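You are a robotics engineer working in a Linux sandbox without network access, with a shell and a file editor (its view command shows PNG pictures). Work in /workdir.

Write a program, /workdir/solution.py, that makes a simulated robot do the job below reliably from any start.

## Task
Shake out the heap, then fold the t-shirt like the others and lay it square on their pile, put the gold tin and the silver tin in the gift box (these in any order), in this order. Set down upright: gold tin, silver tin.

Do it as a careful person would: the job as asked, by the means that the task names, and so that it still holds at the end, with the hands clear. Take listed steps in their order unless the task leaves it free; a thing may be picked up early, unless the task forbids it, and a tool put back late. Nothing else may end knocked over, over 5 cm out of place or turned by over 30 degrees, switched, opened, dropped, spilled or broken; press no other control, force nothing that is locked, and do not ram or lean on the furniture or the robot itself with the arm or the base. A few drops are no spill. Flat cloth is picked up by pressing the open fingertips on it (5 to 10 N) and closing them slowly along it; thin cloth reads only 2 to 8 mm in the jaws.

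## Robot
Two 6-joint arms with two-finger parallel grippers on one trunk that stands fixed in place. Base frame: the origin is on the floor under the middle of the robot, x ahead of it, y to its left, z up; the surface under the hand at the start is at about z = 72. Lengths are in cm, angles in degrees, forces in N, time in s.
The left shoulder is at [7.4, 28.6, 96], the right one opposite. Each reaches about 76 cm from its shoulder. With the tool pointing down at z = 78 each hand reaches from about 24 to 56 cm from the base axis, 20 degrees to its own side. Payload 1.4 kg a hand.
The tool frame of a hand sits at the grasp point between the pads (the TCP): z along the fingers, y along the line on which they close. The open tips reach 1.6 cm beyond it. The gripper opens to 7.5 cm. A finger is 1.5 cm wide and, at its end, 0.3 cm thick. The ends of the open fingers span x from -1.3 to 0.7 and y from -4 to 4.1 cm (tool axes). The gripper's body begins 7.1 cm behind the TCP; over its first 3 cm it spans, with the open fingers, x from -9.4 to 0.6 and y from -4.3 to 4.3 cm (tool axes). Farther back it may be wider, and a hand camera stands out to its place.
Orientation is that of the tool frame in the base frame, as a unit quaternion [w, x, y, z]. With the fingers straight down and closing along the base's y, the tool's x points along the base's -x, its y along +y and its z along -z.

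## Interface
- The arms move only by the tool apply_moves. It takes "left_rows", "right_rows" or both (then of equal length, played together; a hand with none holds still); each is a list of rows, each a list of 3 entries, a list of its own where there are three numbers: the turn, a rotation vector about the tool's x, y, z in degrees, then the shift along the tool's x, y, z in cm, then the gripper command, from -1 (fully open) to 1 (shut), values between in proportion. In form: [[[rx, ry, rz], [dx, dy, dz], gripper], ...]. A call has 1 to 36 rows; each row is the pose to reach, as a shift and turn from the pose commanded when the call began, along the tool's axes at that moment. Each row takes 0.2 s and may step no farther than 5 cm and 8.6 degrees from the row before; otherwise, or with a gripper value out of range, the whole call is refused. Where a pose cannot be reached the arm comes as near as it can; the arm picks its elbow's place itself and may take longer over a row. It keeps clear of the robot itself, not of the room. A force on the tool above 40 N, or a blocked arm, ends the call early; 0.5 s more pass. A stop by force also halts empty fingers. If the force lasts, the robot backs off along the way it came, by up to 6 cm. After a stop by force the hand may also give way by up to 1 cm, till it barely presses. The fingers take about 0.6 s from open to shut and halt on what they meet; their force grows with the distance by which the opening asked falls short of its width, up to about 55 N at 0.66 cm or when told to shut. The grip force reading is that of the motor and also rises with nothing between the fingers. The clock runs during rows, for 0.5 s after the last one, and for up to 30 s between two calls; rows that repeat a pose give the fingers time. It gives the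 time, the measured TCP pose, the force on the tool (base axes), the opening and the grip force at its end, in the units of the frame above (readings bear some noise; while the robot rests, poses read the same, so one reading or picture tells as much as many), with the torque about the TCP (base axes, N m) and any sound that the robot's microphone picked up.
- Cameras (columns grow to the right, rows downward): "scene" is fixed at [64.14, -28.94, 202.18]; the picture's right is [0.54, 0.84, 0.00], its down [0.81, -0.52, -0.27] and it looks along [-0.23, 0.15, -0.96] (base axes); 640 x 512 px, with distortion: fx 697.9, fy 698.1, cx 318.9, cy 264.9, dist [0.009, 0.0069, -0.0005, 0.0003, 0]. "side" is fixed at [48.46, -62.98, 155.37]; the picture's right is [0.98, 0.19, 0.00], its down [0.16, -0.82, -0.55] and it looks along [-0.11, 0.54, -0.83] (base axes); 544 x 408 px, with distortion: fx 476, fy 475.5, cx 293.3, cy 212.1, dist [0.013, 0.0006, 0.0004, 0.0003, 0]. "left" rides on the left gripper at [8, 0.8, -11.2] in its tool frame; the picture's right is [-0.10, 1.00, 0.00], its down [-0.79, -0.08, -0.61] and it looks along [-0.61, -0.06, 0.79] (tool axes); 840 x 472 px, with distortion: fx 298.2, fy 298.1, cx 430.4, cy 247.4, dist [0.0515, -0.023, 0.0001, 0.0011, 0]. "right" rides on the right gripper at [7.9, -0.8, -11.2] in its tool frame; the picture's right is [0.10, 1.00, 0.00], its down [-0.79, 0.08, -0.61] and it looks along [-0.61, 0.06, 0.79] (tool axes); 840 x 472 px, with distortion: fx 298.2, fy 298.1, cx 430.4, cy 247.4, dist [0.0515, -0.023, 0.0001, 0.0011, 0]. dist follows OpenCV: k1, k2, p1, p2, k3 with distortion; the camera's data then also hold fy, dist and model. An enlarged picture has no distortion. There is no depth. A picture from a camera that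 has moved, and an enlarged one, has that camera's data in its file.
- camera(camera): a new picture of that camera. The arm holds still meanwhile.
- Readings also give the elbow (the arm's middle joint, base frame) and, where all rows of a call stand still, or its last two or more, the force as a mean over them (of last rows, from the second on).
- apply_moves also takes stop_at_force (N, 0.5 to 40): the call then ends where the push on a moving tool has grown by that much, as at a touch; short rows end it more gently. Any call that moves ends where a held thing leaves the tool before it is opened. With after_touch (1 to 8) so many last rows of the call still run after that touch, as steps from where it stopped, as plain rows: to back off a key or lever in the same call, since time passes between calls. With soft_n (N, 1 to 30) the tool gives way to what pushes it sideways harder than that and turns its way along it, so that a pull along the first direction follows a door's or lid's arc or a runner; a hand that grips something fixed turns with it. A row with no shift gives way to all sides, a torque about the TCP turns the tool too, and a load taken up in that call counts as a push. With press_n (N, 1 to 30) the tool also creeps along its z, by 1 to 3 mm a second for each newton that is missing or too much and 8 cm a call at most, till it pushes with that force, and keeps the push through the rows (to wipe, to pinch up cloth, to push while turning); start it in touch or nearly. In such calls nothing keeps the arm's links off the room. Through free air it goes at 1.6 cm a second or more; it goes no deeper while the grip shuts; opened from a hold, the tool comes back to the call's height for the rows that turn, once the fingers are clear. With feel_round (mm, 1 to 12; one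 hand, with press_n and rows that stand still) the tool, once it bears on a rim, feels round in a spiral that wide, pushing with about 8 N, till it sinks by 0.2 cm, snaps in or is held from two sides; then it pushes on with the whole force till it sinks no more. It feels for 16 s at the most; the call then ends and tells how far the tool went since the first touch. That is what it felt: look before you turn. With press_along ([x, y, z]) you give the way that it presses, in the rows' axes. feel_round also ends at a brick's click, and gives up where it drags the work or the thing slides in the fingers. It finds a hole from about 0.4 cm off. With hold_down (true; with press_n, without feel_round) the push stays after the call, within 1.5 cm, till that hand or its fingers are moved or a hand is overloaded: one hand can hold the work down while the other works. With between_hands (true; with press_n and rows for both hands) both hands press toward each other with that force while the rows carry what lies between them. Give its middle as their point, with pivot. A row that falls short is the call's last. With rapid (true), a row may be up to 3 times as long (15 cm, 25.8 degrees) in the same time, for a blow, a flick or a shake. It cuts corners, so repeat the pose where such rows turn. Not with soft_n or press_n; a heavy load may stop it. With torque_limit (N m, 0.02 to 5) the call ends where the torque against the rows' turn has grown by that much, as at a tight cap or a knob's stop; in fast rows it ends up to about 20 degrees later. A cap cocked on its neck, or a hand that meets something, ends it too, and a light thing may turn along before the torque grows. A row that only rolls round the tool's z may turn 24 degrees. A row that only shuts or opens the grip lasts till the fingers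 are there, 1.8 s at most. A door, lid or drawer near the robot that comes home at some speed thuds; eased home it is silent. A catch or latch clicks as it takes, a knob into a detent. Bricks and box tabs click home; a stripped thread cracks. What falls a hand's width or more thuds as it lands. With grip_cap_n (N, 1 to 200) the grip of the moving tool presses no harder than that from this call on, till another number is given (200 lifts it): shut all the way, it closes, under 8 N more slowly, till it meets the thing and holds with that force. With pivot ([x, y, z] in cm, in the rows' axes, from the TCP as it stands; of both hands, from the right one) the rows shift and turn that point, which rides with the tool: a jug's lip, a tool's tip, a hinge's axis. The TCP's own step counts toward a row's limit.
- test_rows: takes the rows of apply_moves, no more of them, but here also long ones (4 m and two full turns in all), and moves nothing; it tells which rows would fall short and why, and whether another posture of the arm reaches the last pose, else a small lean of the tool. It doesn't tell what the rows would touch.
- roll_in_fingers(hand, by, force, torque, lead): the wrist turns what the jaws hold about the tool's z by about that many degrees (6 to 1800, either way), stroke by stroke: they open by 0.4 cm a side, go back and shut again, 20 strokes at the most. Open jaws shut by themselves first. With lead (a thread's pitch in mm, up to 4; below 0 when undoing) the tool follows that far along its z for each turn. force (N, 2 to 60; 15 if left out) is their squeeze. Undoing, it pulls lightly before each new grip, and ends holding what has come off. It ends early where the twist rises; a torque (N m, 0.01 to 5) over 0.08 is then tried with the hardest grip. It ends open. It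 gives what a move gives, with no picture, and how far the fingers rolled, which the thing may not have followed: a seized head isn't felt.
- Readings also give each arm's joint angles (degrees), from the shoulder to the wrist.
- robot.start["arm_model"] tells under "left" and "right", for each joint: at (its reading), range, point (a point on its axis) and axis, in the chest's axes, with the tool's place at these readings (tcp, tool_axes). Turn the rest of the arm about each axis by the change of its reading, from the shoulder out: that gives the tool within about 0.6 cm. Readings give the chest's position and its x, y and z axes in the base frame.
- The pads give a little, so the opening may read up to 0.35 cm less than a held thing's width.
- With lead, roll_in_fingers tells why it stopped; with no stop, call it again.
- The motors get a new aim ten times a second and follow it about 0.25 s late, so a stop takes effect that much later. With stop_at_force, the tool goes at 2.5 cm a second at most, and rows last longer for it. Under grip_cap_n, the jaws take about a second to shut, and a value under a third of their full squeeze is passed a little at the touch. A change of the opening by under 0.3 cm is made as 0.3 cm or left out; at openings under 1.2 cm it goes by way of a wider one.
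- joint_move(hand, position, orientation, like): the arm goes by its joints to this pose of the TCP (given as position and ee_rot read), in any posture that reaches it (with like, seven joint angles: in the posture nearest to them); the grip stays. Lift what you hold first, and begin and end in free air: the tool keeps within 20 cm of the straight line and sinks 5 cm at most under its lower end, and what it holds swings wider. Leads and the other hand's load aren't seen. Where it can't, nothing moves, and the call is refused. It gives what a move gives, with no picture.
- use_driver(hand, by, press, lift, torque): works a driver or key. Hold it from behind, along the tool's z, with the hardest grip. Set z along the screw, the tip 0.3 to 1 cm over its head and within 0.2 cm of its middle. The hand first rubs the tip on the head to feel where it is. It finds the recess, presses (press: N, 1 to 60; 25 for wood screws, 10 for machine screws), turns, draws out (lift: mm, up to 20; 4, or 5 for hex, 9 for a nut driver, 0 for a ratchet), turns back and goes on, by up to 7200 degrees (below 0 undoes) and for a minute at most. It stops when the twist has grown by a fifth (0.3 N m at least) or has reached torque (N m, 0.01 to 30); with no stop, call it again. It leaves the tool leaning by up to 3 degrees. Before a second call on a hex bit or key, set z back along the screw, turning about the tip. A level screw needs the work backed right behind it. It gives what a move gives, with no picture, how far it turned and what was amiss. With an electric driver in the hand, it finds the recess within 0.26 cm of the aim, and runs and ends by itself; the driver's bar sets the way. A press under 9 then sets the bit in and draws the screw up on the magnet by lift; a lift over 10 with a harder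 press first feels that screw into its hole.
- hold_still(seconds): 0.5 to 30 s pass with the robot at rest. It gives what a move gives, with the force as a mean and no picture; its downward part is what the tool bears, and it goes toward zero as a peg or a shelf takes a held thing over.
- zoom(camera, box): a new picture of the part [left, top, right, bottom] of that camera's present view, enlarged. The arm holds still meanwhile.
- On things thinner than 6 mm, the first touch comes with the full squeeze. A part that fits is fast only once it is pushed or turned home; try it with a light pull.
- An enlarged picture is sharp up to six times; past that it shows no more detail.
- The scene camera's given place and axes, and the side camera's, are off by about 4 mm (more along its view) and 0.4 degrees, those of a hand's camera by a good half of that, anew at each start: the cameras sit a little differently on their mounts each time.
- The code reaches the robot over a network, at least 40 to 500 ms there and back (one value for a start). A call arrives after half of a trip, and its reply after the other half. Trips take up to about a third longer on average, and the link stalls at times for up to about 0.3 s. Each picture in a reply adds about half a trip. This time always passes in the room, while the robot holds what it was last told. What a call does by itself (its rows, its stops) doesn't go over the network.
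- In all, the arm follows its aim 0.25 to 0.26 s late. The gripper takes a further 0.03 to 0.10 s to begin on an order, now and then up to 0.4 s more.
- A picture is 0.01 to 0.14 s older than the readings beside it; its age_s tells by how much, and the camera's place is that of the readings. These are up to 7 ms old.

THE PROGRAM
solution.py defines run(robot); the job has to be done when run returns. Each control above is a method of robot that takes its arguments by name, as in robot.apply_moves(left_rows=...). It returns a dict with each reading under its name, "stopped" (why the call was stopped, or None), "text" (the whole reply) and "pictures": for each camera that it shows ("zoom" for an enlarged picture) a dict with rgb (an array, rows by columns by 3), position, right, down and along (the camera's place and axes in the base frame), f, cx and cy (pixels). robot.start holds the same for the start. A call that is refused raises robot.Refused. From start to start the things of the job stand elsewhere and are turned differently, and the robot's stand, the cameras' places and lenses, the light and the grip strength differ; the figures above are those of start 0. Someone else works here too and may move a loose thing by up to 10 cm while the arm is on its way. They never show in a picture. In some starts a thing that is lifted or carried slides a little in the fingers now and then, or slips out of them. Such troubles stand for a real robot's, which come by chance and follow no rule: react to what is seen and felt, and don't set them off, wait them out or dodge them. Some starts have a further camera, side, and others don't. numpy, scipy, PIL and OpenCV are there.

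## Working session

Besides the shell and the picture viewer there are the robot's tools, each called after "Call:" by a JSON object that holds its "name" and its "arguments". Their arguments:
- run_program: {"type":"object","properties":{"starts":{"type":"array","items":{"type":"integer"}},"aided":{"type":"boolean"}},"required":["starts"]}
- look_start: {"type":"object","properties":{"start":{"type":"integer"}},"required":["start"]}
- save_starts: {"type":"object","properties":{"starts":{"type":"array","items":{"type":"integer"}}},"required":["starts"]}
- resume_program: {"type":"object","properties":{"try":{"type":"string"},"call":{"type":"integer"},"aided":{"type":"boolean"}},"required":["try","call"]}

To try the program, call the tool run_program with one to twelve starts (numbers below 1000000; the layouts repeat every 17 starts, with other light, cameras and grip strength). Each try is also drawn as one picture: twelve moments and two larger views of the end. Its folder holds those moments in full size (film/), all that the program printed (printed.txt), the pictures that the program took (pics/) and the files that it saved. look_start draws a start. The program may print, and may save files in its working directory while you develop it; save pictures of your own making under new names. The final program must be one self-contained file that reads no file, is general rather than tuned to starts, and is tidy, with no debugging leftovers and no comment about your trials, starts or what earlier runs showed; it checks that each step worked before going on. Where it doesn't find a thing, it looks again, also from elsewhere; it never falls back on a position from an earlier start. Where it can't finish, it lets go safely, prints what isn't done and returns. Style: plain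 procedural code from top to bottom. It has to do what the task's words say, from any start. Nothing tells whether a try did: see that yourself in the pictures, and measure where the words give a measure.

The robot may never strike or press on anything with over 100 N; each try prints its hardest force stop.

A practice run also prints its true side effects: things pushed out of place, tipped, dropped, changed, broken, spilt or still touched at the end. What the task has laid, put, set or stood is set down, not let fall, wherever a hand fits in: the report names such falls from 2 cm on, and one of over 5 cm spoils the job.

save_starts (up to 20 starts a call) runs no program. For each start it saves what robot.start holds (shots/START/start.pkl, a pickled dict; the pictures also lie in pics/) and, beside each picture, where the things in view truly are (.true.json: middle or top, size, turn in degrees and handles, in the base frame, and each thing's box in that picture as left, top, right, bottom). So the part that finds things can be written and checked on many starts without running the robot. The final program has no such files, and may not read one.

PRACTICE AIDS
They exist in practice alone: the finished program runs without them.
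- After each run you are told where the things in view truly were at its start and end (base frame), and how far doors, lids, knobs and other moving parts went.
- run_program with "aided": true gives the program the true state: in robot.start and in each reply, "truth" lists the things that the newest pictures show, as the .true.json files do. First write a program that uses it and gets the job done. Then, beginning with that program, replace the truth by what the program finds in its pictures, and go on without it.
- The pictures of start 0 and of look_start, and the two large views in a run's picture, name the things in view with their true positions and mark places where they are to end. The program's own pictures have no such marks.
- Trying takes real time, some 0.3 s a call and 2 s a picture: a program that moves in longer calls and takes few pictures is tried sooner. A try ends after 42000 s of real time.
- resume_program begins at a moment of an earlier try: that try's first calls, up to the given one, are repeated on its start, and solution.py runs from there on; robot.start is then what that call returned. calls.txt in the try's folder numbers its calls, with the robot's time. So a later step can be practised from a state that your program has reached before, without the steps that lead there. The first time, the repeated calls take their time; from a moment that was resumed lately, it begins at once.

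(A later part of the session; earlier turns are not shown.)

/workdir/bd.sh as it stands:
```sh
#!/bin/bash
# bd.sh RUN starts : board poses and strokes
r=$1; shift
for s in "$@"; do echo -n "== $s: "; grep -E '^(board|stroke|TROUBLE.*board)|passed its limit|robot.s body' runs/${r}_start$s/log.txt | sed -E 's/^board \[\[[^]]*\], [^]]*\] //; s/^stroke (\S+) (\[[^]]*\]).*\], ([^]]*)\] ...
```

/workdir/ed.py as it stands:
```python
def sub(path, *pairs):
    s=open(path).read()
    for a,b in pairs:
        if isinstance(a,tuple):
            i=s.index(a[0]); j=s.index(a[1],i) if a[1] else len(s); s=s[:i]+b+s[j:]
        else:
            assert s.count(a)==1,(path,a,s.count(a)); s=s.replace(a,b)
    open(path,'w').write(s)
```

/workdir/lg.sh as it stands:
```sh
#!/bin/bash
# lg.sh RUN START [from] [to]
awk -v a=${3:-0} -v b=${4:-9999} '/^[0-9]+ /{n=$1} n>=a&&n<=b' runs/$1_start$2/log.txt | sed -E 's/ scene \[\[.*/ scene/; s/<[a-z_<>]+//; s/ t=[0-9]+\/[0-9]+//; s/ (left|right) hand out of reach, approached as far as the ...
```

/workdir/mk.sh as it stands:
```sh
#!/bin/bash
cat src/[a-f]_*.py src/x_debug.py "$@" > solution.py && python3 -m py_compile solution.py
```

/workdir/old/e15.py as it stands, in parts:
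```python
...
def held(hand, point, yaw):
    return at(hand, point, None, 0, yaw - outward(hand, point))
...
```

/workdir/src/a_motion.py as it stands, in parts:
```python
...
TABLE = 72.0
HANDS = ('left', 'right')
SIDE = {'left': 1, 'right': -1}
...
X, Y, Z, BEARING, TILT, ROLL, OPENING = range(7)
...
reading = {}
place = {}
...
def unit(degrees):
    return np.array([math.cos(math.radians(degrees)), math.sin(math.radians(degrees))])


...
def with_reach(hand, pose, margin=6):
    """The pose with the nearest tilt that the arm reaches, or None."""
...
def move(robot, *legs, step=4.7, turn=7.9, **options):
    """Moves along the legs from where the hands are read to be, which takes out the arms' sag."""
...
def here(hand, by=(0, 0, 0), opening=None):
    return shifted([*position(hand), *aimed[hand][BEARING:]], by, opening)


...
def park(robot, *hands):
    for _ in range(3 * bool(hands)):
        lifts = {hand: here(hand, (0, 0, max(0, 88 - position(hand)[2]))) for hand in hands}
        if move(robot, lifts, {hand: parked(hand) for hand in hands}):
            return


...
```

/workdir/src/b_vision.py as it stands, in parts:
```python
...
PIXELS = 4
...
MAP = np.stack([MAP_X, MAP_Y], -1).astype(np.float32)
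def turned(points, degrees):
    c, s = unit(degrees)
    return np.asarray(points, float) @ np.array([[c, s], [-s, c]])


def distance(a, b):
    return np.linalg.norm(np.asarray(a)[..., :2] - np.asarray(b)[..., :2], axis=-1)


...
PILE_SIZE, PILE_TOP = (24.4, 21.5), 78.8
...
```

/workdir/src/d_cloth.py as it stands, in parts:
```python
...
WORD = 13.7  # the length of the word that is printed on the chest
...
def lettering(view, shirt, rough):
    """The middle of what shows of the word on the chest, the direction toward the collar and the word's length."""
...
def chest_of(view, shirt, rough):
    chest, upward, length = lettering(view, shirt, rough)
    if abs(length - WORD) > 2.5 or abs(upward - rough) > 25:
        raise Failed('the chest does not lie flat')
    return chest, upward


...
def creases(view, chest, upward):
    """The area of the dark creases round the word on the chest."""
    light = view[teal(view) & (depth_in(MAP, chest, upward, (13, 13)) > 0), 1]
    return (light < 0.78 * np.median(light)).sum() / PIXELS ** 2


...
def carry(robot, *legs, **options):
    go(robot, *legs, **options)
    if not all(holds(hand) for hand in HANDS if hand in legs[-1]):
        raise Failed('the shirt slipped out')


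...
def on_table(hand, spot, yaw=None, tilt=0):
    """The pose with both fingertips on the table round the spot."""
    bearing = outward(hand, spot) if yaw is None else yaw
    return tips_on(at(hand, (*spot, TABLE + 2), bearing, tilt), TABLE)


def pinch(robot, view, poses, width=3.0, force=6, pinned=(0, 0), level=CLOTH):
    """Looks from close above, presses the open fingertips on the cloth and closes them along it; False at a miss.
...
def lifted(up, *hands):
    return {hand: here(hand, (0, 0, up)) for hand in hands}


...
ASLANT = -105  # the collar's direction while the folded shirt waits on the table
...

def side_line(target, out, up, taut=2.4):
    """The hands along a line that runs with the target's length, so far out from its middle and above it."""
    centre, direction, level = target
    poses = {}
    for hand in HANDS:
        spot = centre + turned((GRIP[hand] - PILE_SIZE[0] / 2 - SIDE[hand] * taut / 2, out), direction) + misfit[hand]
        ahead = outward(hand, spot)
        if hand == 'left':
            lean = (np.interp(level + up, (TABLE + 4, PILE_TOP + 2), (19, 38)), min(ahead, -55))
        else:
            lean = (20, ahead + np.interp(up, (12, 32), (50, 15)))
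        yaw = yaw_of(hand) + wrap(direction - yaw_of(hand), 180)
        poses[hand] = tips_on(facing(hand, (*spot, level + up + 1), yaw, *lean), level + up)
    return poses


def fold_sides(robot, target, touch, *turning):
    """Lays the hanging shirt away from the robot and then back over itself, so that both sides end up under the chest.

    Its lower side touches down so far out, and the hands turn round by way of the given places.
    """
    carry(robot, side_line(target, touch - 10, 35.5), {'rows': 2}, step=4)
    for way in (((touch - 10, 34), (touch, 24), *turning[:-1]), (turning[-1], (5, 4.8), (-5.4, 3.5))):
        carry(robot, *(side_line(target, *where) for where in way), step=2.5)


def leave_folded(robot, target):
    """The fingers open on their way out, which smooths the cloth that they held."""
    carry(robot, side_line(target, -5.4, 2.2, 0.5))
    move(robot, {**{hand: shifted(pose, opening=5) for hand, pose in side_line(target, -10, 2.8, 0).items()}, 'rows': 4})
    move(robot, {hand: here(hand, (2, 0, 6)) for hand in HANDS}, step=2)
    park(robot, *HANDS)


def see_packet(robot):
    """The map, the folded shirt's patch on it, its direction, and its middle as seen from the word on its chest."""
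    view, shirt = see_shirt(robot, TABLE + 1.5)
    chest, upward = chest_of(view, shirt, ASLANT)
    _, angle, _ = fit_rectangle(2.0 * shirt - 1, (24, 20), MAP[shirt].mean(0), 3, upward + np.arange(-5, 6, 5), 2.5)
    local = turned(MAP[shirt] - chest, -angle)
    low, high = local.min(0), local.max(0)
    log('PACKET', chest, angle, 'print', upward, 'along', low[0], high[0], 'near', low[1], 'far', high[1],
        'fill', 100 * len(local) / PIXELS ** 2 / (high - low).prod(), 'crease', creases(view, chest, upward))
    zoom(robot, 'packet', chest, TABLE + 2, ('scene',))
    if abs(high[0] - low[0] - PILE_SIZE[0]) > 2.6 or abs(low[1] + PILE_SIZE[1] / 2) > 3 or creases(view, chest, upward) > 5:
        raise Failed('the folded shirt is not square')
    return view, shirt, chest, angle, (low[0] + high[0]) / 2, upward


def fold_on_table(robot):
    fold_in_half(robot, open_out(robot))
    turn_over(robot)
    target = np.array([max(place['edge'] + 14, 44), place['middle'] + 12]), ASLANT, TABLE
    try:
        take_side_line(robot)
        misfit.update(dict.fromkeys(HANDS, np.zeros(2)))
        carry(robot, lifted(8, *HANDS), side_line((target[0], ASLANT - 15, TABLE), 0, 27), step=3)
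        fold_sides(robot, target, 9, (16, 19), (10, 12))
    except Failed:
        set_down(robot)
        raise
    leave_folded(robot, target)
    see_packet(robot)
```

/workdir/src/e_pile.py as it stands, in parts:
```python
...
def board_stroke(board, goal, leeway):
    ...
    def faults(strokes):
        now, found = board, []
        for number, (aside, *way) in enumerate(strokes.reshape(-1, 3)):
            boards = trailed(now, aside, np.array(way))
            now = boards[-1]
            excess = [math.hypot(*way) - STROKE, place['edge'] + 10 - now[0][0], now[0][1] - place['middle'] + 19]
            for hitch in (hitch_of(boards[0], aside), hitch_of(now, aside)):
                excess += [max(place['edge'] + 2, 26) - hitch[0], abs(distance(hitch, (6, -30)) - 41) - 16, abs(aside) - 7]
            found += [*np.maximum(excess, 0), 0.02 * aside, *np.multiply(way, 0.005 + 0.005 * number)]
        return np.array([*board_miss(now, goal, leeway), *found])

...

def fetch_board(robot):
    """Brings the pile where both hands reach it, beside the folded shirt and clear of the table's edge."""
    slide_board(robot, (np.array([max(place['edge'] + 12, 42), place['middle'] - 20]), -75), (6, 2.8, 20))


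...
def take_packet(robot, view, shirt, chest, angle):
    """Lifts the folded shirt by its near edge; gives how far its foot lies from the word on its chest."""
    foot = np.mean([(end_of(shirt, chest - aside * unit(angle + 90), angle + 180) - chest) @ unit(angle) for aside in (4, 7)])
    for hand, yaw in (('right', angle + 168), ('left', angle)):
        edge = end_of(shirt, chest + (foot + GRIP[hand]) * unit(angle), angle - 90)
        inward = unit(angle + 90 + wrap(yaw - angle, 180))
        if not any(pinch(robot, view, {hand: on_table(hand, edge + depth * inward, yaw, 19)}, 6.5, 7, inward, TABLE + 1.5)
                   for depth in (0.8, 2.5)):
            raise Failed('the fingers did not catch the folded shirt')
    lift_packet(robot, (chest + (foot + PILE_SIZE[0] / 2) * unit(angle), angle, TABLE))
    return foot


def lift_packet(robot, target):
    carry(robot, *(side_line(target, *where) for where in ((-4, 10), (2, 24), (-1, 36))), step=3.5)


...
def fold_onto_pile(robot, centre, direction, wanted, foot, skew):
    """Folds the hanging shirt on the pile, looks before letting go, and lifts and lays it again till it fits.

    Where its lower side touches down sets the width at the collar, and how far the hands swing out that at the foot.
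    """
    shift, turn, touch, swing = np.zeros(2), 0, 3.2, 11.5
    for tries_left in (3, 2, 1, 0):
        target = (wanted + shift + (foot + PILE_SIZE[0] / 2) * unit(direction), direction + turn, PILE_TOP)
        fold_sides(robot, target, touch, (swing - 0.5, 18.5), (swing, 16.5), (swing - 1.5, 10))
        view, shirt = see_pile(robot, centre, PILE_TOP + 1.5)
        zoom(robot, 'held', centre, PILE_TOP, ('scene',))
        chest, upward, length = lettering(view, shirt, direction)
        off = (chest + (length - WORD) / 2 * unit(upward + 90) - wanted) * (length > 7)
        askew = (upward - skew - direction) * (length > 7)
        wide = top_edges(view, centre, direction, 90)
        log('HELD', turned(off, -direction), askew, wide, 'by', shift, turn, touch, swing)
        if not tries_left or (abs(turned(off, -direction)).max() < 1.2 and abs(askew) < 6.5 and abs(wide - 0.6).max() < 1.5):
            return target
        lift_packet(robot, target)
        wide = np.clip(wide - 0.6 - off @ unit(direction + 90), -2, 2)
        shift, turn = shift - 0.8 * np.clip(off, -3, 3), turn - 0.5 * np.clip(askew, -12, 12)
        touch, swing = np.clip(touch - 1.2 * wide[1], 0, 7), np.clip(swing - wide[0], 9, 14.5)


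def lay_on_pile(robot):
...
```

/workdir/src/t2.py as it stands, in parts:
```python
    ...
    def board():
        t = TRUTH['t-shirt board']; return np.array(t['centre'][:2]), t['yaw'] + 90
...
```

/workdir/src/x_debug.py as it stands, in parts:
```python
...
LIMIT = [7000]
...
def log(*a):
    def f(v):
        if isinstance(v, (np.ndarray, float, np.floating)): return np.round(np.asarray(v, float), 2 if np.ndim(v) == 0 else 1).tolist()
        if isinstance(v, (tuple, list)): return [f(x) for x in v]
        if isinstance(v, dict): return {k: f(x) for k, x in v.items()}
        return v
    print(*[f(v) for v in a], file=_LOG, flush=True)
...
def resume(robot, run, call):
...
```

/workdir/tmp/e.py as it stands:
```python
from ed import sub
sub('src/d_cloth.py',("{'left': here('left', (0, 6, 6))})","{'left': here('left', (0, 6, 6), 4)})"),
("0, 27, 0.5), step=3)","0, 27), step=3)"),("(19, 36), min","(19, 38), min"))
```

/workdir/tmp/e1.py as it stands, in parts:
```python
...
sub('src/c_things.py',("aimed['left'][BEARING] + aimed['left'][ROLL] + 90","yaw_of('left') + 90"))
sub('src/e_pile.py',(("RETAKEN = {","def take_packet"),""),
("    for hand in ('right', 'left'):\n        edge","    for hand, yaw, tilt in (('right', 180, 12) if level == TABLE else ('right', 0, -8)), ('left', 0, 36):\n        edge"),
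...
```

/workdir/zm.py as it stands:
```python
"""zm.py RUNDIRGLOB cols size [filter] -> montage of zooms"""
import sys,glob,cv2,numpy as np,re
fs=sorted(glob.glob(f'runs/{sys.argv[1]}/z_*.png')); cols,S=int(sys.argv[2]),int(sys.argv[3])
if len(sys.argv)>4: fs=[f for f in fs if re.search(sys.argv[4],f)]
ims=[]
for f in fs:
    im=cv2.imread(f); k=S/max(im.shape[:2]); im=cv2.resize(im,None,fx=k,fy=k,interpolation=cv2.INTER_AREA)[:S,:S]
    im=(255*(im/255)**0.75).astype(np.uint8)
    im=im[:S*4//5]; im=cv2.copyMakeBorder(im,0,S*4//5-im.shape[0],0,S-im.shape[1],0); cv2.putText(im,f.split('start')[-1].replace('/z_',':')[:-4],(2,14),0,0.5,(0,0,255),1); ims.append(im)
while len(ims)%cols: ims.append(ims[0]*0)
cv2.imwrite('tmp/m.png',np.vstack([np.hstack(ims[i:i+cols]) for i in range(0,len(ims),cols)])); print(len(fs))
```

View /workdir/tmp/m.png

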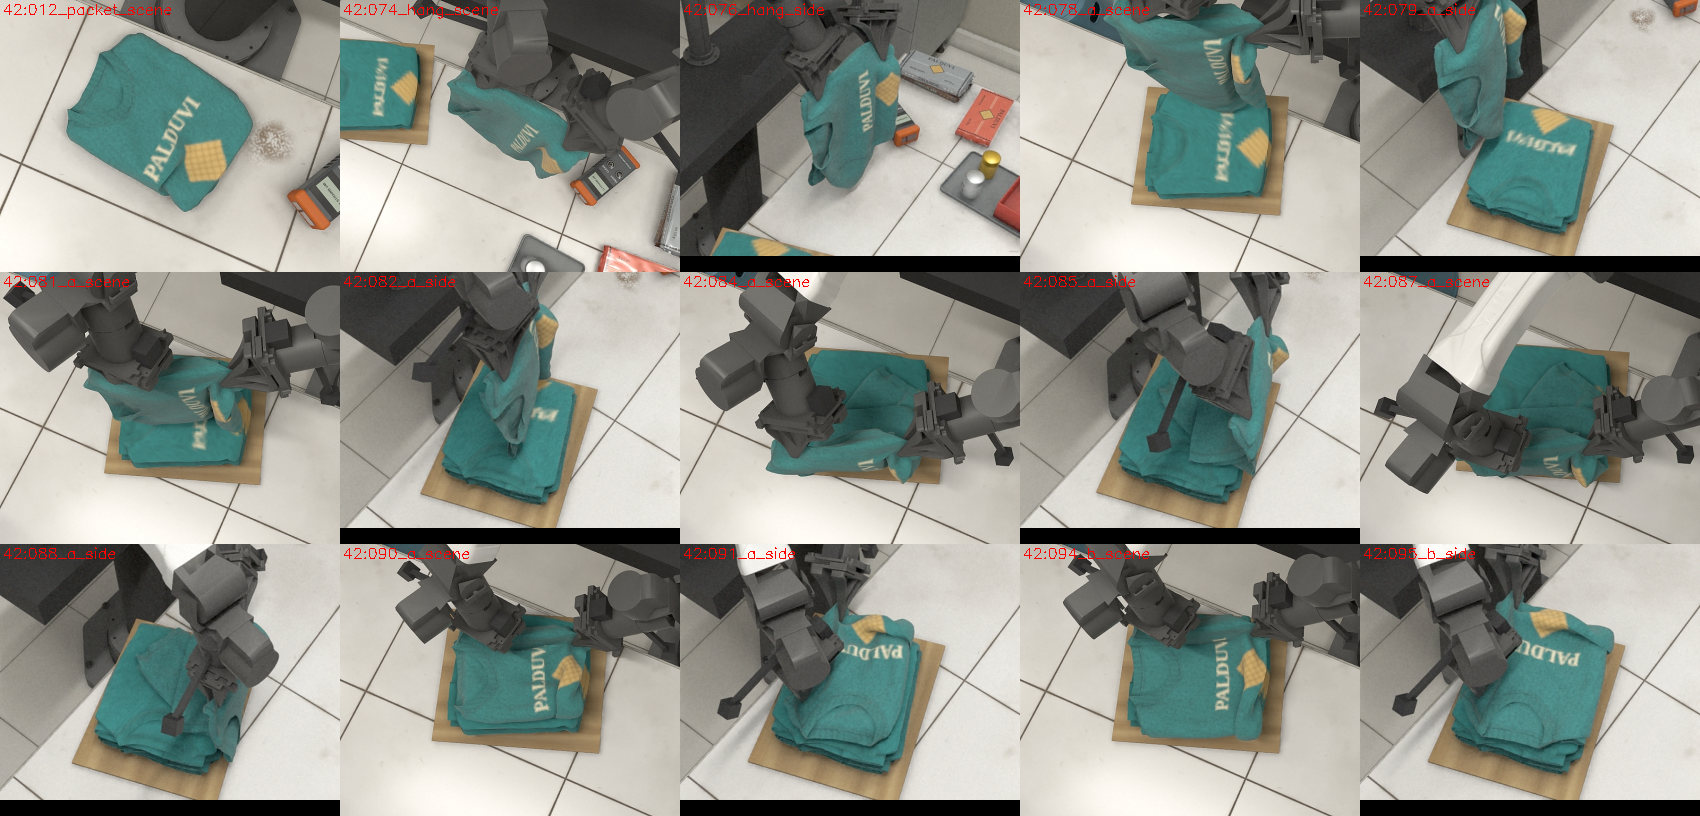

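```bash
cd /workdir && python3 - <<'E'
from dev import *
for z in (115,103,84):
    for m in (13,9,4):
        print(z,m,[ (lambda p: None if p is None else int(p[TILT]))(with_reach('left',np.array([*((6,30)+r*unit(-65)),z,-65,19,-5,0.]),m)) for r in (52,55,58,61,64,67)])
E
cat dry.py | head -80; cat coll.py | head -40
```

```text
115 13 [55, 61, 65, 71, 77, 85]
115 9 [55, 59, 63, 69, 75, 83]
115 4 [51, 57, 61, 67, 73, 79]
103 13 [37, 43, 49, 55, 61, 69]
103 9 [35, 41, 47, 53, 59, 65]
103 4 [33, 39, 45, 51, 57, 63]
84 13 [19, 25, 31, 39, 45, 53]
84 9 [19, 23, 29, 37, 43, 51]
84 4 [19, 19, 27, 33, 41, 49]
"""kinematic dry run of the cloth stages with made-up pictures"""
exec(open('/workdir/dev.py').read())
def which(p): return None
shirt_truth=dict; TRUTH={}
class Fake:
    t=0
    def apply_moves(s,rapid=False,**k):
        import sys
        f=sys._getframe(1); names=[]
        while f:
            if f.f_code.co_name not in('play','move','go','carry'): names.append('%s:%d'%(f.f_code.co_name,f.f_lineno))
            f=f.f_back
        s.name=names[0]; r={'stopped':None,'text':''}
        for h in HANDS:
            a=(np.zeros(3),Rotation.identity()); m=3 if rapid else 1
            for rv,d,g in k.get(h+'_rows',[]):
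                b=(np.array(d),Rotation.from_rotvec(rv,degrees=True))
                assert np.linalg.norm(b[0]-a[0])<=5*m and np.degrees((a[1].inv()*b[1]).magnitude())<=8.6*m,(names,h)
                a=b
            q=Rotation.from_matrix(rotation(aimed[h])).as_quat()
            r[h+'_position']=aimed[h][:3].tolist(); r[h+'_ee_rot']=[q[3],*q[:3]]; r[h+'_grip_width']=max(.3,aimed[h][6]); r[h+'_ft_force']=[0,0,0]
        s.t+=.2*len(next(v for n,v in k.items() if n.endswith('rows')))+.8
        return r
_play=play
def play(robot,rows,**o):
    n=len(next(iter(rows.values()))); full={h:rows.get(h,[aimed[h].copy()]*n) for h in HANDS}
    ok=_play(robot,rows,**o)
    c=[clearance(l,r) for l,r in zip(full['left'],full['right'])]; k=int(np.argmin(c))
    if c[k]<2.5: print(robot.name,'CLEAR %.1f'%c[k],full['left'][k].round(),full['right'][k].round())
    for h in rows:
        m=[joint_margin(h,p) for p in rows[h]]; k=int(np.argmin(m))
        if m[k]<1.5: print(robot.name,'REACH',h,'%.1f'%m[k],rows[h][k].round())
    return ok
HALF=[(0,0.9),(3.3,0.7),(5.1,0),(6,1.2),(14,4.6),(26,11.6),(21,20.9),(17.3,20.5),(17.3,24)]
def synth(collar,a,half=HALF,mark=True):
    P=np.array(half+[(-u,v) for u,v in half[::-1]]); P=turned(P[:,::-1],a)+collar
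    m=cv2.fillPoly(np.zeros(MAP_X.shape,np.uint8),[np.int32((P-MAP[0,0])*PIXELS)[:,::-1]],1)>0
    v=np.where(m[...,None],(.15,.45,.45),1.).astype(np.float32)
    if mark: v[depth_in(MAP,collar+21.6*unit(a),a+45,(6,6))>0]=(.9,.7,.35)
    if mark: v[depth_in(MAP,collar+15.6*unit(a),a,(2.4,13.7))>0]=(.9,.9,.8)
    return v,m
queue=[]
def see_shirt(robot,level=0): return queue.pop(0)
def zoom(*a): pass
top_view=zoom
def measure_misfit(*a,**k): return np.zeros(2)
def snap(*a): pass
def reset(edge,middle):
    R=Fake(); place.update(edge=edge,middle=middle,free=MAP_X>max(edge+1,23)); place.pop('pile home',0)
    for h in HANDS: aimed[h]=parked(h,7.5)
    reading.update(R.apply_moves(left_rows=[]))
    return R
if __name__=='__main__':
  for edge,m in((33.7,-17),(18.7,-10),(28.5,-13)):
    print('---',edge,m); R=reset(edge,m)
    box=lambda c,a,s:(lambda k:(np.where(k[...,None],(.15,.45,.45),1.),k))(depth_in(MAP,c,a,s)>0)
    queue[:]=[box((48,-38),0,(15,15)),box((44,m-3),0,(6,60))]
    take_heap(R); take_far_corners(R); queue[:]=[0]; spread(R,pull_taut(R),np.clip(edge+35,61,67),41)
    near=max(edge+7,31); carry(R,abreast((near-1,m),80,52),abreast((near,m),76,51))
    let_go(R,*HANDS); pinch(R,None,{h:on_table(h,np.array([57,m+15.5*SIDE[h]])) for h in HANDS})
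    queue[:]=[0,box((46,m+7),-20,(27,24)),box((46,m+2),0,(24,24)),0]; up=lambda:carry(R,lifted(8,*HANDS),abreast((48,m),123,32.6)); up(); spread(R,32.6,61,49); swap_hands(R); up(); spread(R,32.6,61,49)
    open_out=lambda r:np.array([np.clip(edge+29,59,62),m])
    c=np.array((max(edge+14,44),m+12)); PK=[(0,0),(10.7,0),(10.7,24.4)]
    queue[:]=[synth(np.array([62,m]),180,mark=False)]*2+[synth(np.array([max(56.5,edge+24.5)+.5,m+4.5])-24*unit(20),20),synth(c+12.2*unit(ASLANT),ASLANT+180,PK)]
    fold_on_table(R); print('t',R.t)
  print(LOGS[-4:])
  for edge,m,pile in((33.7,-17,(56.3,-74.2,13)),(18.7,-10,(38.8,-77.5,-20)),(28.5,-17,(46,-82,0)),(23,-10,(46,-60,-21))):
    print('--- pile',edge,m); R=reset(edge,m); place['pile']=home=(np.array(pile[:2]),pile[2])
    find_board=lambda p,b,l=1:(l and print(' ',np.round(b[0]),round(b[1]),end=''),b)[1]; find_pile=lambda *a:None
    hitch_depth=lambda *a:0
    fetch_board(R)
    c=np.array((max(edge+14,44),m+12)); queue[:]=[synth(c+12.2*unit(ASLANT),ASLANT+180,[(0,0),(10.7,0),(10.7,24.4)])]*2
    see_pile=lambda r,c,z:synth(place['pile'][0]+12.2*unit(place['pile'][1]),place['pile'][1]+180,PK)
    pk=see_packet(R); lay_on_pile(R); take_packet(R,*pk[:4]); set_down(R); take_off_pile(R); put_board_back(R); print('t',R.t)
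_Q=np.array([[-7.1,-4.1,-6.9,1.3],[10.1,4.1,-10.9,2.4],[-6,4.2,-2.9,1.7],[-2.3,-3.6,-9.7,1.1],[-6.1,1.8,-17.5,5.5],[0,0,-2,1.5],[8,-1,-11,2.5],[-5,0,-9,4.3]])
def _spheres(hand,pose):
    (swing,sh,el,wr,_,_),_=posture(hand,pose); a=unit(-SIDE[hand]*math.degrees(swing)); R=rotation(pose)
    j=np.cumsum([(2,96),UPPER_ARM*np.array([math.sin(sh),math.cos(sh)]),FOREARM*np.array([math.sin(sh+el-.24),math.cos(sh+el-.24)])],0)
    J=np.array([[*(np.array((6,30*SIDE[hand]))+a*r),z] for r,z in j]); p=pose[:3]
    pts=[J[1]+(J[2]-J[1])*t for t in (0,.25,.5,.75,1)]+[p-4.4*R[:,0]-16.6*R[:,2]]+[p+R@(x,SIDE[hand]*y,z) for x,y,z,_ in _Q]
    return np.array(pts),np.array([3.3]*4+[6.5,4.9]+list(_Q[:,3]))
def clearance(l,r):
    (a,ra),(b,rb)=_spheres('left',l),_spheres('right',r)
    return (np.linalg.norm(a[:,None]-b,axis=2)-ra[:,None]-rb).min()
```

```bash
cd /workdir && python3 - <<'E'
from ed import sub
sub('src/d_cloth.py',
(("def fold_sides","def see_packet"),'''def fold_sides(robot, target, out, high):
    """Lays the hanging shirt away from the robot and then back over itself, so that both sides end up under the chest.

    The hands turn round so far out and so high; the higher, the wider the shirt stays.
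    """
    touch = out - 14.2 + 0.36 * high
    carry(robot, side_line(target, touch - 11, 32), {'rows': 2}, step=4)
    for way in (((touch, 24.5), (out - 0.5, high + 1), (out, high)), ((out + 7 - high / 2, 11.5), (3.5, 5.3), (-5.4, 3.5))):
        carry(robot, *(side_line(target, *where) for where in way), step=2.5)


def leave_folded(robot, target):
    """The hands ease their pull, and the fingers open on their way out, which smooths the cloth that they held."""
    def moved(hand, along, out, up, opening=None):
        return here(hand, (*turned((SIDE[hand] * along, out), target[1]), up), opening)

    carry(robot, side_line(target, -5.4, 2.2, 0.5))
    pull = np.subtract(reading['left_ft_force'], reading['right_ft_force'])[:2] @ unit(target[1]) / 2
    move(robot, {hand: moved(hand, np.clip(0.5 * pull, 0, 4), 0, 0) for hand in HANDS}, step=2)
    move(robot, {**{hand: moved(hand, 0, -5.2, 0.5, 5) for hand in HANDS}, 'rows': 4})
    move(robot, {hand: moved(hand, 0, 2, 6) for hand in HANDS}, step=2)
    park(robot, *HANDS)


'''),
("    chest, upward = chest_of(view, shirt, ASLANT)\n","    chest, upward, length = lettering(view, shirt, ASLANT)\n    chest = chest + (WORD - length) / 2 * unit(upward + 90)\n"),
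("    if abs(high[0] - low[0] - PILE_SIZE[0]) > 2.6 or abs(low[1] + PILE_SIZE[1] / 2) > 3 or creases(view, chest, upward) > 5:",
 "    if (length < 9.5 or abs(high[0] - low[0] - PILE_SIZE[0]) > 2.6 or abs(low[1] + PILE_SIZE[1] / 2) > 3\n            or creases(view, chest, upward) > 7):"),
("place['middle'] + 12]), ASLANT","place['middle'] + 13]), ASLANT"),
("fold_sides(robot, target, 9, (16, 19), (10, 12))","fold_sides(robot, target, 17, 21)"),
("    leave_folded(robot, target)\n    see_packet(robot)","    leave_folded(robot, target)\n    return MAP[see_packet(robot)[1]].mean(0)"),
("def fold_on_table(robot):\n",'def fold_on_table(robot):\n    """Folds the shirt beside the place to which the pile is brought; gives its middle."""\n'),
("taut=2.4","taut=2.0"),
("    return (light < 0.78 * np.median(light)).sum() / PIXELS ** 2","    return (light < 0.78 * np.median(np.append(light, 1))).sum() / PIXELS ** 2"))
sub('src/e_pile.py',
("def fetch_board(robot):","def fetch_board(robot, packet):"),
("place['middle'] - 20]), -75), (6, 2.8, 20))","packet[1] - 30.5]), -75), (6, 2.2, 20))"),
("now[0][1] - place['middle'] + 19]","now[0][1] - max(goal[0][1], board[0][1]) - 1]"),
("""        if not any(pinch(robot, view, {hand: on_table(hand, edge + depth * inward, yaw, 19)}, 6.5, 7, inward, TABLE + 1.5)""",
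"""        room = distance(place['things'], edge - 13 * unit(yaw)).min(initial=9)
        tilt = np.interp(room, (4, 7), (19, 34)) if hand == 'left' else 19
        if not any(pinch(robot, view, {hand: on_table(hand, edge + depth * inward, yaw, tilt)}, 6.5, 7, inward, TABLE + 1.5)"""),
("((-4, 10), (2, 24), (-1, 36))), step=3.5)","((-4, 10), (2, 24), (-1, PILE_TOP + 32 - target[2]))), step=3.5)"),
(("\n\n    Where its lower side touches","    for tries_left"),'"""\n    shift, turn, high = np.zeros(2), 0, 20\n'),
("fold_sides(robot, target, touch, (swing - 0.5, 18.5), (swing, 16.5), (swing - 1.5, 10))","fold_sides(robot, target, 11.5, high)"),
("'by', shift, turn, touch, swing)","'by', shift, turn, high, 'crease', creases(view, chest, upward))"),
("        wide = np.clip(wide - 0.6 - off @ unit(direction + 90), -2, 2)\n",""),
("        touch, swing = np.clip(touch - 1.2 * wide[1], 0, 7), np.clip(swing - wide[0], 9, 14.5)","        high = np.clip(high - 1.6 * (wide.mean() - 0.6 - off @ unit(direction + 90)), 16, 23)"))
sub('src/f_main.py',("            fold_on_table(robot)\n            fetch_board(robot)\n","            fetch_board(robot, fold_on_table(robot))\n"))
sub('dry.py',("    fetch_board(R)\n","    fetch_board(R,(0,m+12))\n"),("    hitch_depth=lambda *a:0\n","    hitch_depth=lambda *a:0; place['things']=np.array([(39,m+29 if m<-12 else 40.)]); touch_down=lambda r,h,p:move(r,{h:p})*0\n"))
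E
cat > src/t4.py <<'E'


def run(robot):
    robot = resume(robot, '050', 151)
    LIMIT[0] = 2400
    try:
        target = np.array([max(place['edge'] + 14, 44), place['middle'] + 13]), ASLANT, TABLE
        carry(robot, lifted(8, *HANDS), side_line((target[0], ASLANT - 15, TABLE), 0, 27), step=3)
        fold_sides(robot, target, 17, 21)
        leave_folded(robot, target)
        fetch_board(robot, MAP[see_packet(robot)[1]].mean(0))
        lay_on_pile(robot)
    except (Failed, TimeoutError) as trouble:
        print('Not done:', trouble)
E
./mk.sh src/t4.py; python3 undef.py;  python3 dry.py 2>&1| grep -E 'CLEAR|REACH|Error'
```

```text
unused local pressing {'wrist'}
unused {'Y', 'X'}
```

Call:
{"name": "resume_program", "arguments": {"try": "050_start42", "call": 151, "aided": true}}

```text
start 42: the program ran to its end; ended at 523 s after 99 calls; force stops 0; side effects: promo board was pushed out of place; gift tray was pushed out of place; picture: runs/053_start42/film.png
truly, at the start (base frame, cm): teal promo t-shirt middle [52.7, -47.9, 75.6], its own corners (two of the hem, then the upper outer ends) [[53.1, -40.6, 72.3], [54.8, -49.1, 74.0], [42.6, -49.5, 72.1], [60.4, -42.5, 72.1]], the middle of its top edge [47.9, -57.2, 72.3], 16% lying open; gold tin middle [37.7, -3.2, 75.3], turned -84.0 degrees; gift box top [51.5, -5.5, 72.8], turned -84.0 degrees; silver tin middle [38.5, -10.6, 75.3], turned -84.0 degrees; barcode reader clear key middle [36.6, 18.8, 76.3], slid to -0.0 (shut 0.0, open 0.2); gift tray middle [45.5, -6.1, 72.5], turned -84.0 degrees; barcode reader power key middle [38.0, 21.2, 76.3], slid to -0.0 (shut 0.0, open 0.2); barcode reader middle [39.0, 19.0, 74.2], turned -30.0 degrees; gift box middle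 [51.5, -5.5, 74.9], turned -84.0 degrees
truly, at the end (base frame, cm): teal promo t-shirt middle [40.0, -35.7, 80.1], its own corners (two of the hem, then the upper outer ends) [[51.4, -42.2, 79.0], [41.0, -45.0, 79.0], [39.6, -39.1, 79.9], [39.5, -35.8, 78.9]], the middle of its top edge [44.6, -47.9, 79.0], 30% lying open; gold tin middle [64.7, 17.6, 75.3], turned -95.0 degrees; gift box top [77.8, 12.9, 72.8], turned -95.0 degrees; silver tin middle [64.1, 10.3, 75.3], turned -95.0 degrees; folded teal t-shirt middle [41.6, -36.8, 77.8], turned -164.0 degrees; barcode reader power key middle [38.0, 21.2, 76.3], slid to -0.0 (shut 0.0, open 0.2); folded teal t-shirt middle [42.6, -37.4, 75.7], turned -162.0 degrees; barcode reader clear key middle [36.6, 18.8, 76.3], slid to -0.0 (shut 0.0, open 0.2); folded teal t-shirt middle [42.0, -37.8, 73.6], turned -162.0 degrees; t-shirt board middle [41.7, -37.5, 72.3], turned -161.0 degrees; barcode reader middle [39.0, 19.0, 74.2], turned -30.0 degrees; strawberry wafer pack middle [57.0, 33.5, 73.1], turned -86.0 degrees
truly, parts that move: barcode reader clear key slides from 0 (shut) to 2 (open) mm: -0 at the start, -0 to -0 on the way, -0 at the end; barcode reader power key slides from 0 (shut) to 2 (open) mm: -0 at the start, -0 to -0 on the way, -0 at the end
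Not done: the shirt does not lie neat on the pile
```

```bash
cd /workdir; grep -E '^(PACKET|HELD|ONPILE|pile)' runs/053_start42/log.txt | cut -c1-200; W=200 ./lg.sh 053 42 5 9; ./bd.sh 053 42; grep fold_sides runs/053_start42/log.txt | sed -n 4,6p | cut -c30-200; python3 zm.py '053_start42' 4 380
```

```text
PACKET [42.6, -1.6] -98.69 print -98.69 along -9.14 15.56 near -11.17 far 8.42 fill 89.17 crease 0.0
pile [41.2, -38.0] -73.77 [[41.8, -37.0], -71.75]
PACKET [42.6, -1.6] -98.65 print -98.65 along -9.11 15.55 near -11.21 far 8.41 fill 89.19 crease 0.0
HELD [-1.2, 1.6] 1.97 [-0.2, 1.0] by [0.0, 0.0] 0 20 crease 10.44
HELD [-0.3, 1.3] 1.85 [1.5, 0.8] by [-1.0, -1.3] -0.99 22.93 crease 7.06
HELD [-0.1, -0.6] 1.03 [1.0, 0.5] by [-1.9, -1.8] -1.91 23.0 crease 8.56
ONPILE [-0.1, -2.0] 4.51 out 2.4 [2.2, 1.0, -0.2, 0.2] crease 0.0
5 carry l 41.1,7.7,77.3,-55,19,130 e1.5,-0.2,-0.1 8° F2,-8,-0 w0.49 | r 36.9,-10.0,77.3,84,20,-9 e2.4,0.9,0.1 10° F3,7,-1 w0.70
6 carry l 40.9,7.0,76.0,-55,19,129 e0.2,0.2,0.2 8° F-0,-7,2 w0.49 | r 37.1,-9.3,76.0,84,20,-9 e0.3,0.1,0.1 10° F2,8,-1 w0.70
7 leave_folded l 40.1,3.5,76.2,-55,19,129 e0.7,2.1,-0.5 4° F-0,1,3 w0.49 | r 38.3,-5.5,76.1,84,20,-9 e-1.4,-3.3,-0.5 4° F-0,0,0 w0.70
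8 leave_folded l 35.8,7.0,76.2,-55,19,129 e-0.9,0.8,-1.1 2° F1,0,-0 w5.02 | r 31.9,-7.5,76.1,84,20,-9 e-0.6,-0.6,-0.8 1° F1,0,-1 w5.05
9 leave_folded l 36.9,7.3,81.1,-55,19,129 e-0.6,0.2,-0.3 2° F-0,0,-2 w5.02 | r 33.2,-8.6,81.2,84,20,-9 e-0.9,-0.3,-0.6 0° F-0,0,-1 w5.02
== 42: 46 -81 -1 8<0 -0 13 -18> -0 -0 73|45 -72 -20 6<-0 -0 13 -36> -0 -0 73|43 -62 -39 7<-1 -0 13 -53> -0 -0 72|40 -52 -54 6<-1 1 12 -66> -0 -0 72|39 -46 -61 8<-0 5 12 -74> 0 0 72|41 -37 -71 9
 l 31.5,-28.3,111.5,-66,76,-7 e-0.5,0.4,-0.5 2° F-0,0,-2 w0.67 | r 36.2,-44.7,112.5,-11,28,93 e-0.9,0.7,-0.1 4° F-1,3,0 w0.75
 l 48.6,-23.5,99.6,-55,72,-19 e-0.3,-0.7,1.3 2° F1,-2,1 w0.67 | r 53.5,-40.2,100.4,24,34,72 e-0.0,-0.3,0.9 3° F-0,1,1 w0.75
 l 32.7,-28.4,83.7,-65,48,-8 e0.7,0.2,0.4 2° F-0,1,-0 w0.67 | r 37.7,-44.7,84.2,26,12,58 e0.7,-0.1,-0.6 3° F2,2,0 w0.75
7
```

View /workdir/tmp/m.png

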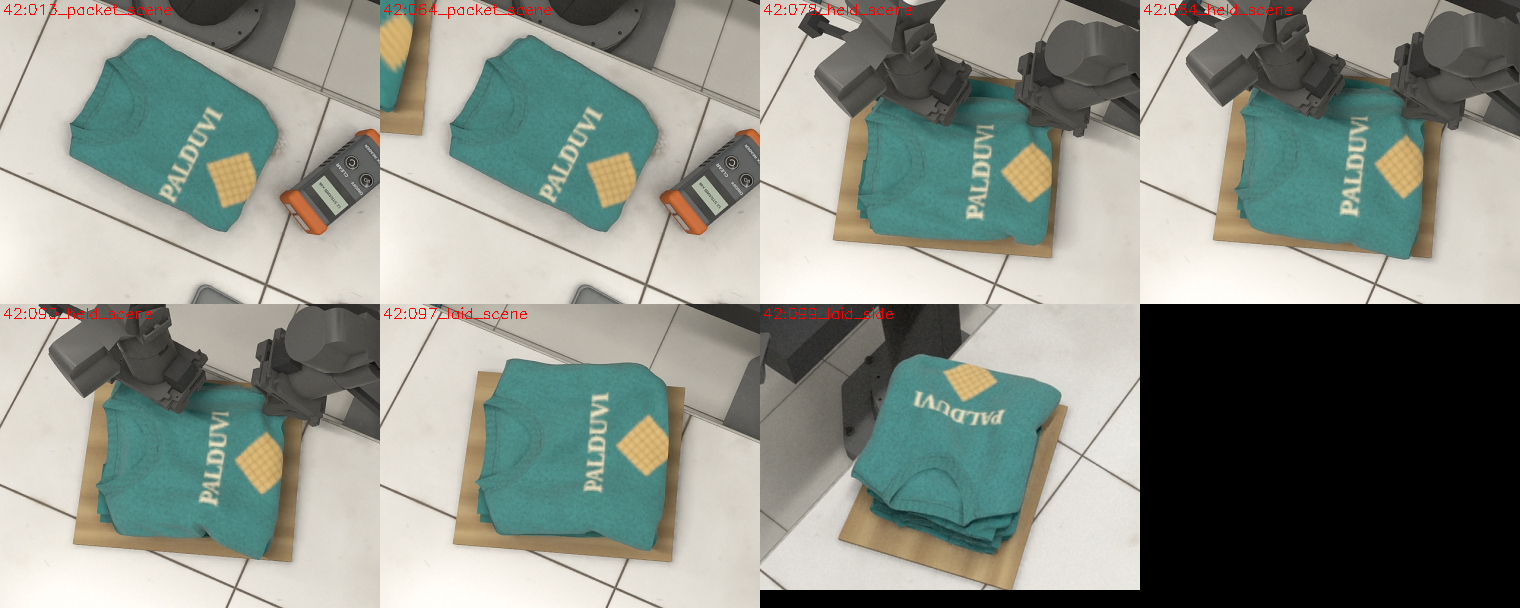

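```bash
cd /workdir && cat > tr.py <<'E'
"""tr.py RUN : true shirt rectangle relative to the top slab at each ONPILE"""
import sys,glob,re,ast,numpy as np
for f in sorted(glob.glob(f'runs/{sys.argv[1]}_start*/log.txt')):
    for l in open(f):
        if l.startswith('TRUE {'):
            i=l.rindex('} '); t=ast.literal_eval(l[5:i+1]); sl=ast.literal_eval(l[i+2:])
            c=np.mean([s[0] for s in sl],0); a=np.radians(np.mean([s[1] for s in sl])+90); R=np.array([[np.cos(a),-np.sin(a)],[np.sin(a),np.cos(a)]])
            loc=lambda p:np.round((np.array(p)[...,:2]-c)@R,1).tolist()
            print(f.split('start')[1][:-8],'mid',loc(t['centre']),'corners',loc(t['corners']),'size',t.get('size'),'neck',loc(t['neck']),*([t] if len(sys.argv)>2 else []))
        elif l.startswith(('ONPILE','HELD')): print('    ',re.sub(r'[][,]','',l.strip()))
E
python3 tr.py 053 v; python3 tr.py 051;  python3 tr.py 048 | grep -v HELD
```

```text
     HELD -1.2 1.6 1.97 -0.2 1.0 by 0.0 0.0 0 20 crease 10.44
     HELD -0.3 1.3 1.85 1.5 0.8 by -1.0 -1.3 -0.99 22.93 crease 7.06
     HELD -0.1 -0.6 1.03 1.0 0.5 by -1.9 -1.8 -1.91 23.0 crease 8.56
42 mid [-2.2, -1.5] corners [[6.9, 10.8], [-12.4, 11.0], [-11.8, -11.1], [9.5, -12.0]] size None neck [10.8, -0.7] {'name': 'teal promo t-shirt', 'centre': [40.0, -35.7, 80.1], 'corners': [[54.4, -40.7, 79.4], [48.9, -22.2, 80.0], [28.0, -29.4, 80.1], [33.5, -50.0, 80.3]], 'top_z': 83.0, 'own_corners': [[51.4, -42.2, 79.0], [41.0, -45.0, 79.0], [39.6, -39.1, 79.9], [39.5, -35.8, 78.9]], 'lies_open': 0.3, 'neck': [44.6, -47.9, 79.0]}
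     ONPILE -0.1 -2.0 4.51 out 2.4 2.2 1.0 -0.2 0.2 crease 0.0
     HELD -1.2 0.8 7.46 -1.5 -0.2 by 0.0 0.0 0 3.2 11.5
     HELD 0.1 0.5 -4.51 -1.0 -0.2 by -0.2 -1.1 -3.73 5.14 13.5
     HELD 0.4 -0.7 0.08 -1.5 -0.2 by -0.6 -1.2 -1.48 6.75 14.5
     HELD -0.2 -0.1 -1.79 -0.8 0.5 by -0.2 -0.7 -1.52 6.93 14.5
42 mid [-2.5, -0.7] corners [[6.6, 10.8], [-12.3, 7.5], [-11.8, -10.3], [10.0, -9.6]] size None neck [10.7, 1.4]
     ONPILE -0.3 -0.4 1.51 out 1.75 1.8 -1.0 -1.5 0.5 crease 10.88
     ONPILE -0.6 -1.5 4.0 out 1.02 10.0 10.0 10.5 9.0
0 mid [-2.1, 0.3] corners [[10.7, 8.2], [-13.2, 10.0], [-13.0, -9.4], [10.8, -9.2]] size None neck [11.6, -1.2]
     ONPILE 0.1 -0.5 -2.86 out 1.66 9.5 8.75 7.25 10.5
15 mid [-1.4, 0.4] corners [[9.4, 10.6], [-12.8, 6.0], [-12.8, -9.4], [12.3, -6.3]] size None neck [11.6, -1.5]
     ONPILE 0.7 0.1 4.03 out 2.19 9.25 9.75 9.25 11.75
9 mid [-1.5, 1.3] corners [[10.5, 8.7], [-13.2, 7.6], [-11.4, -9.2], [13.1, -3.1]] size None neck [11.2, 3.0]
```

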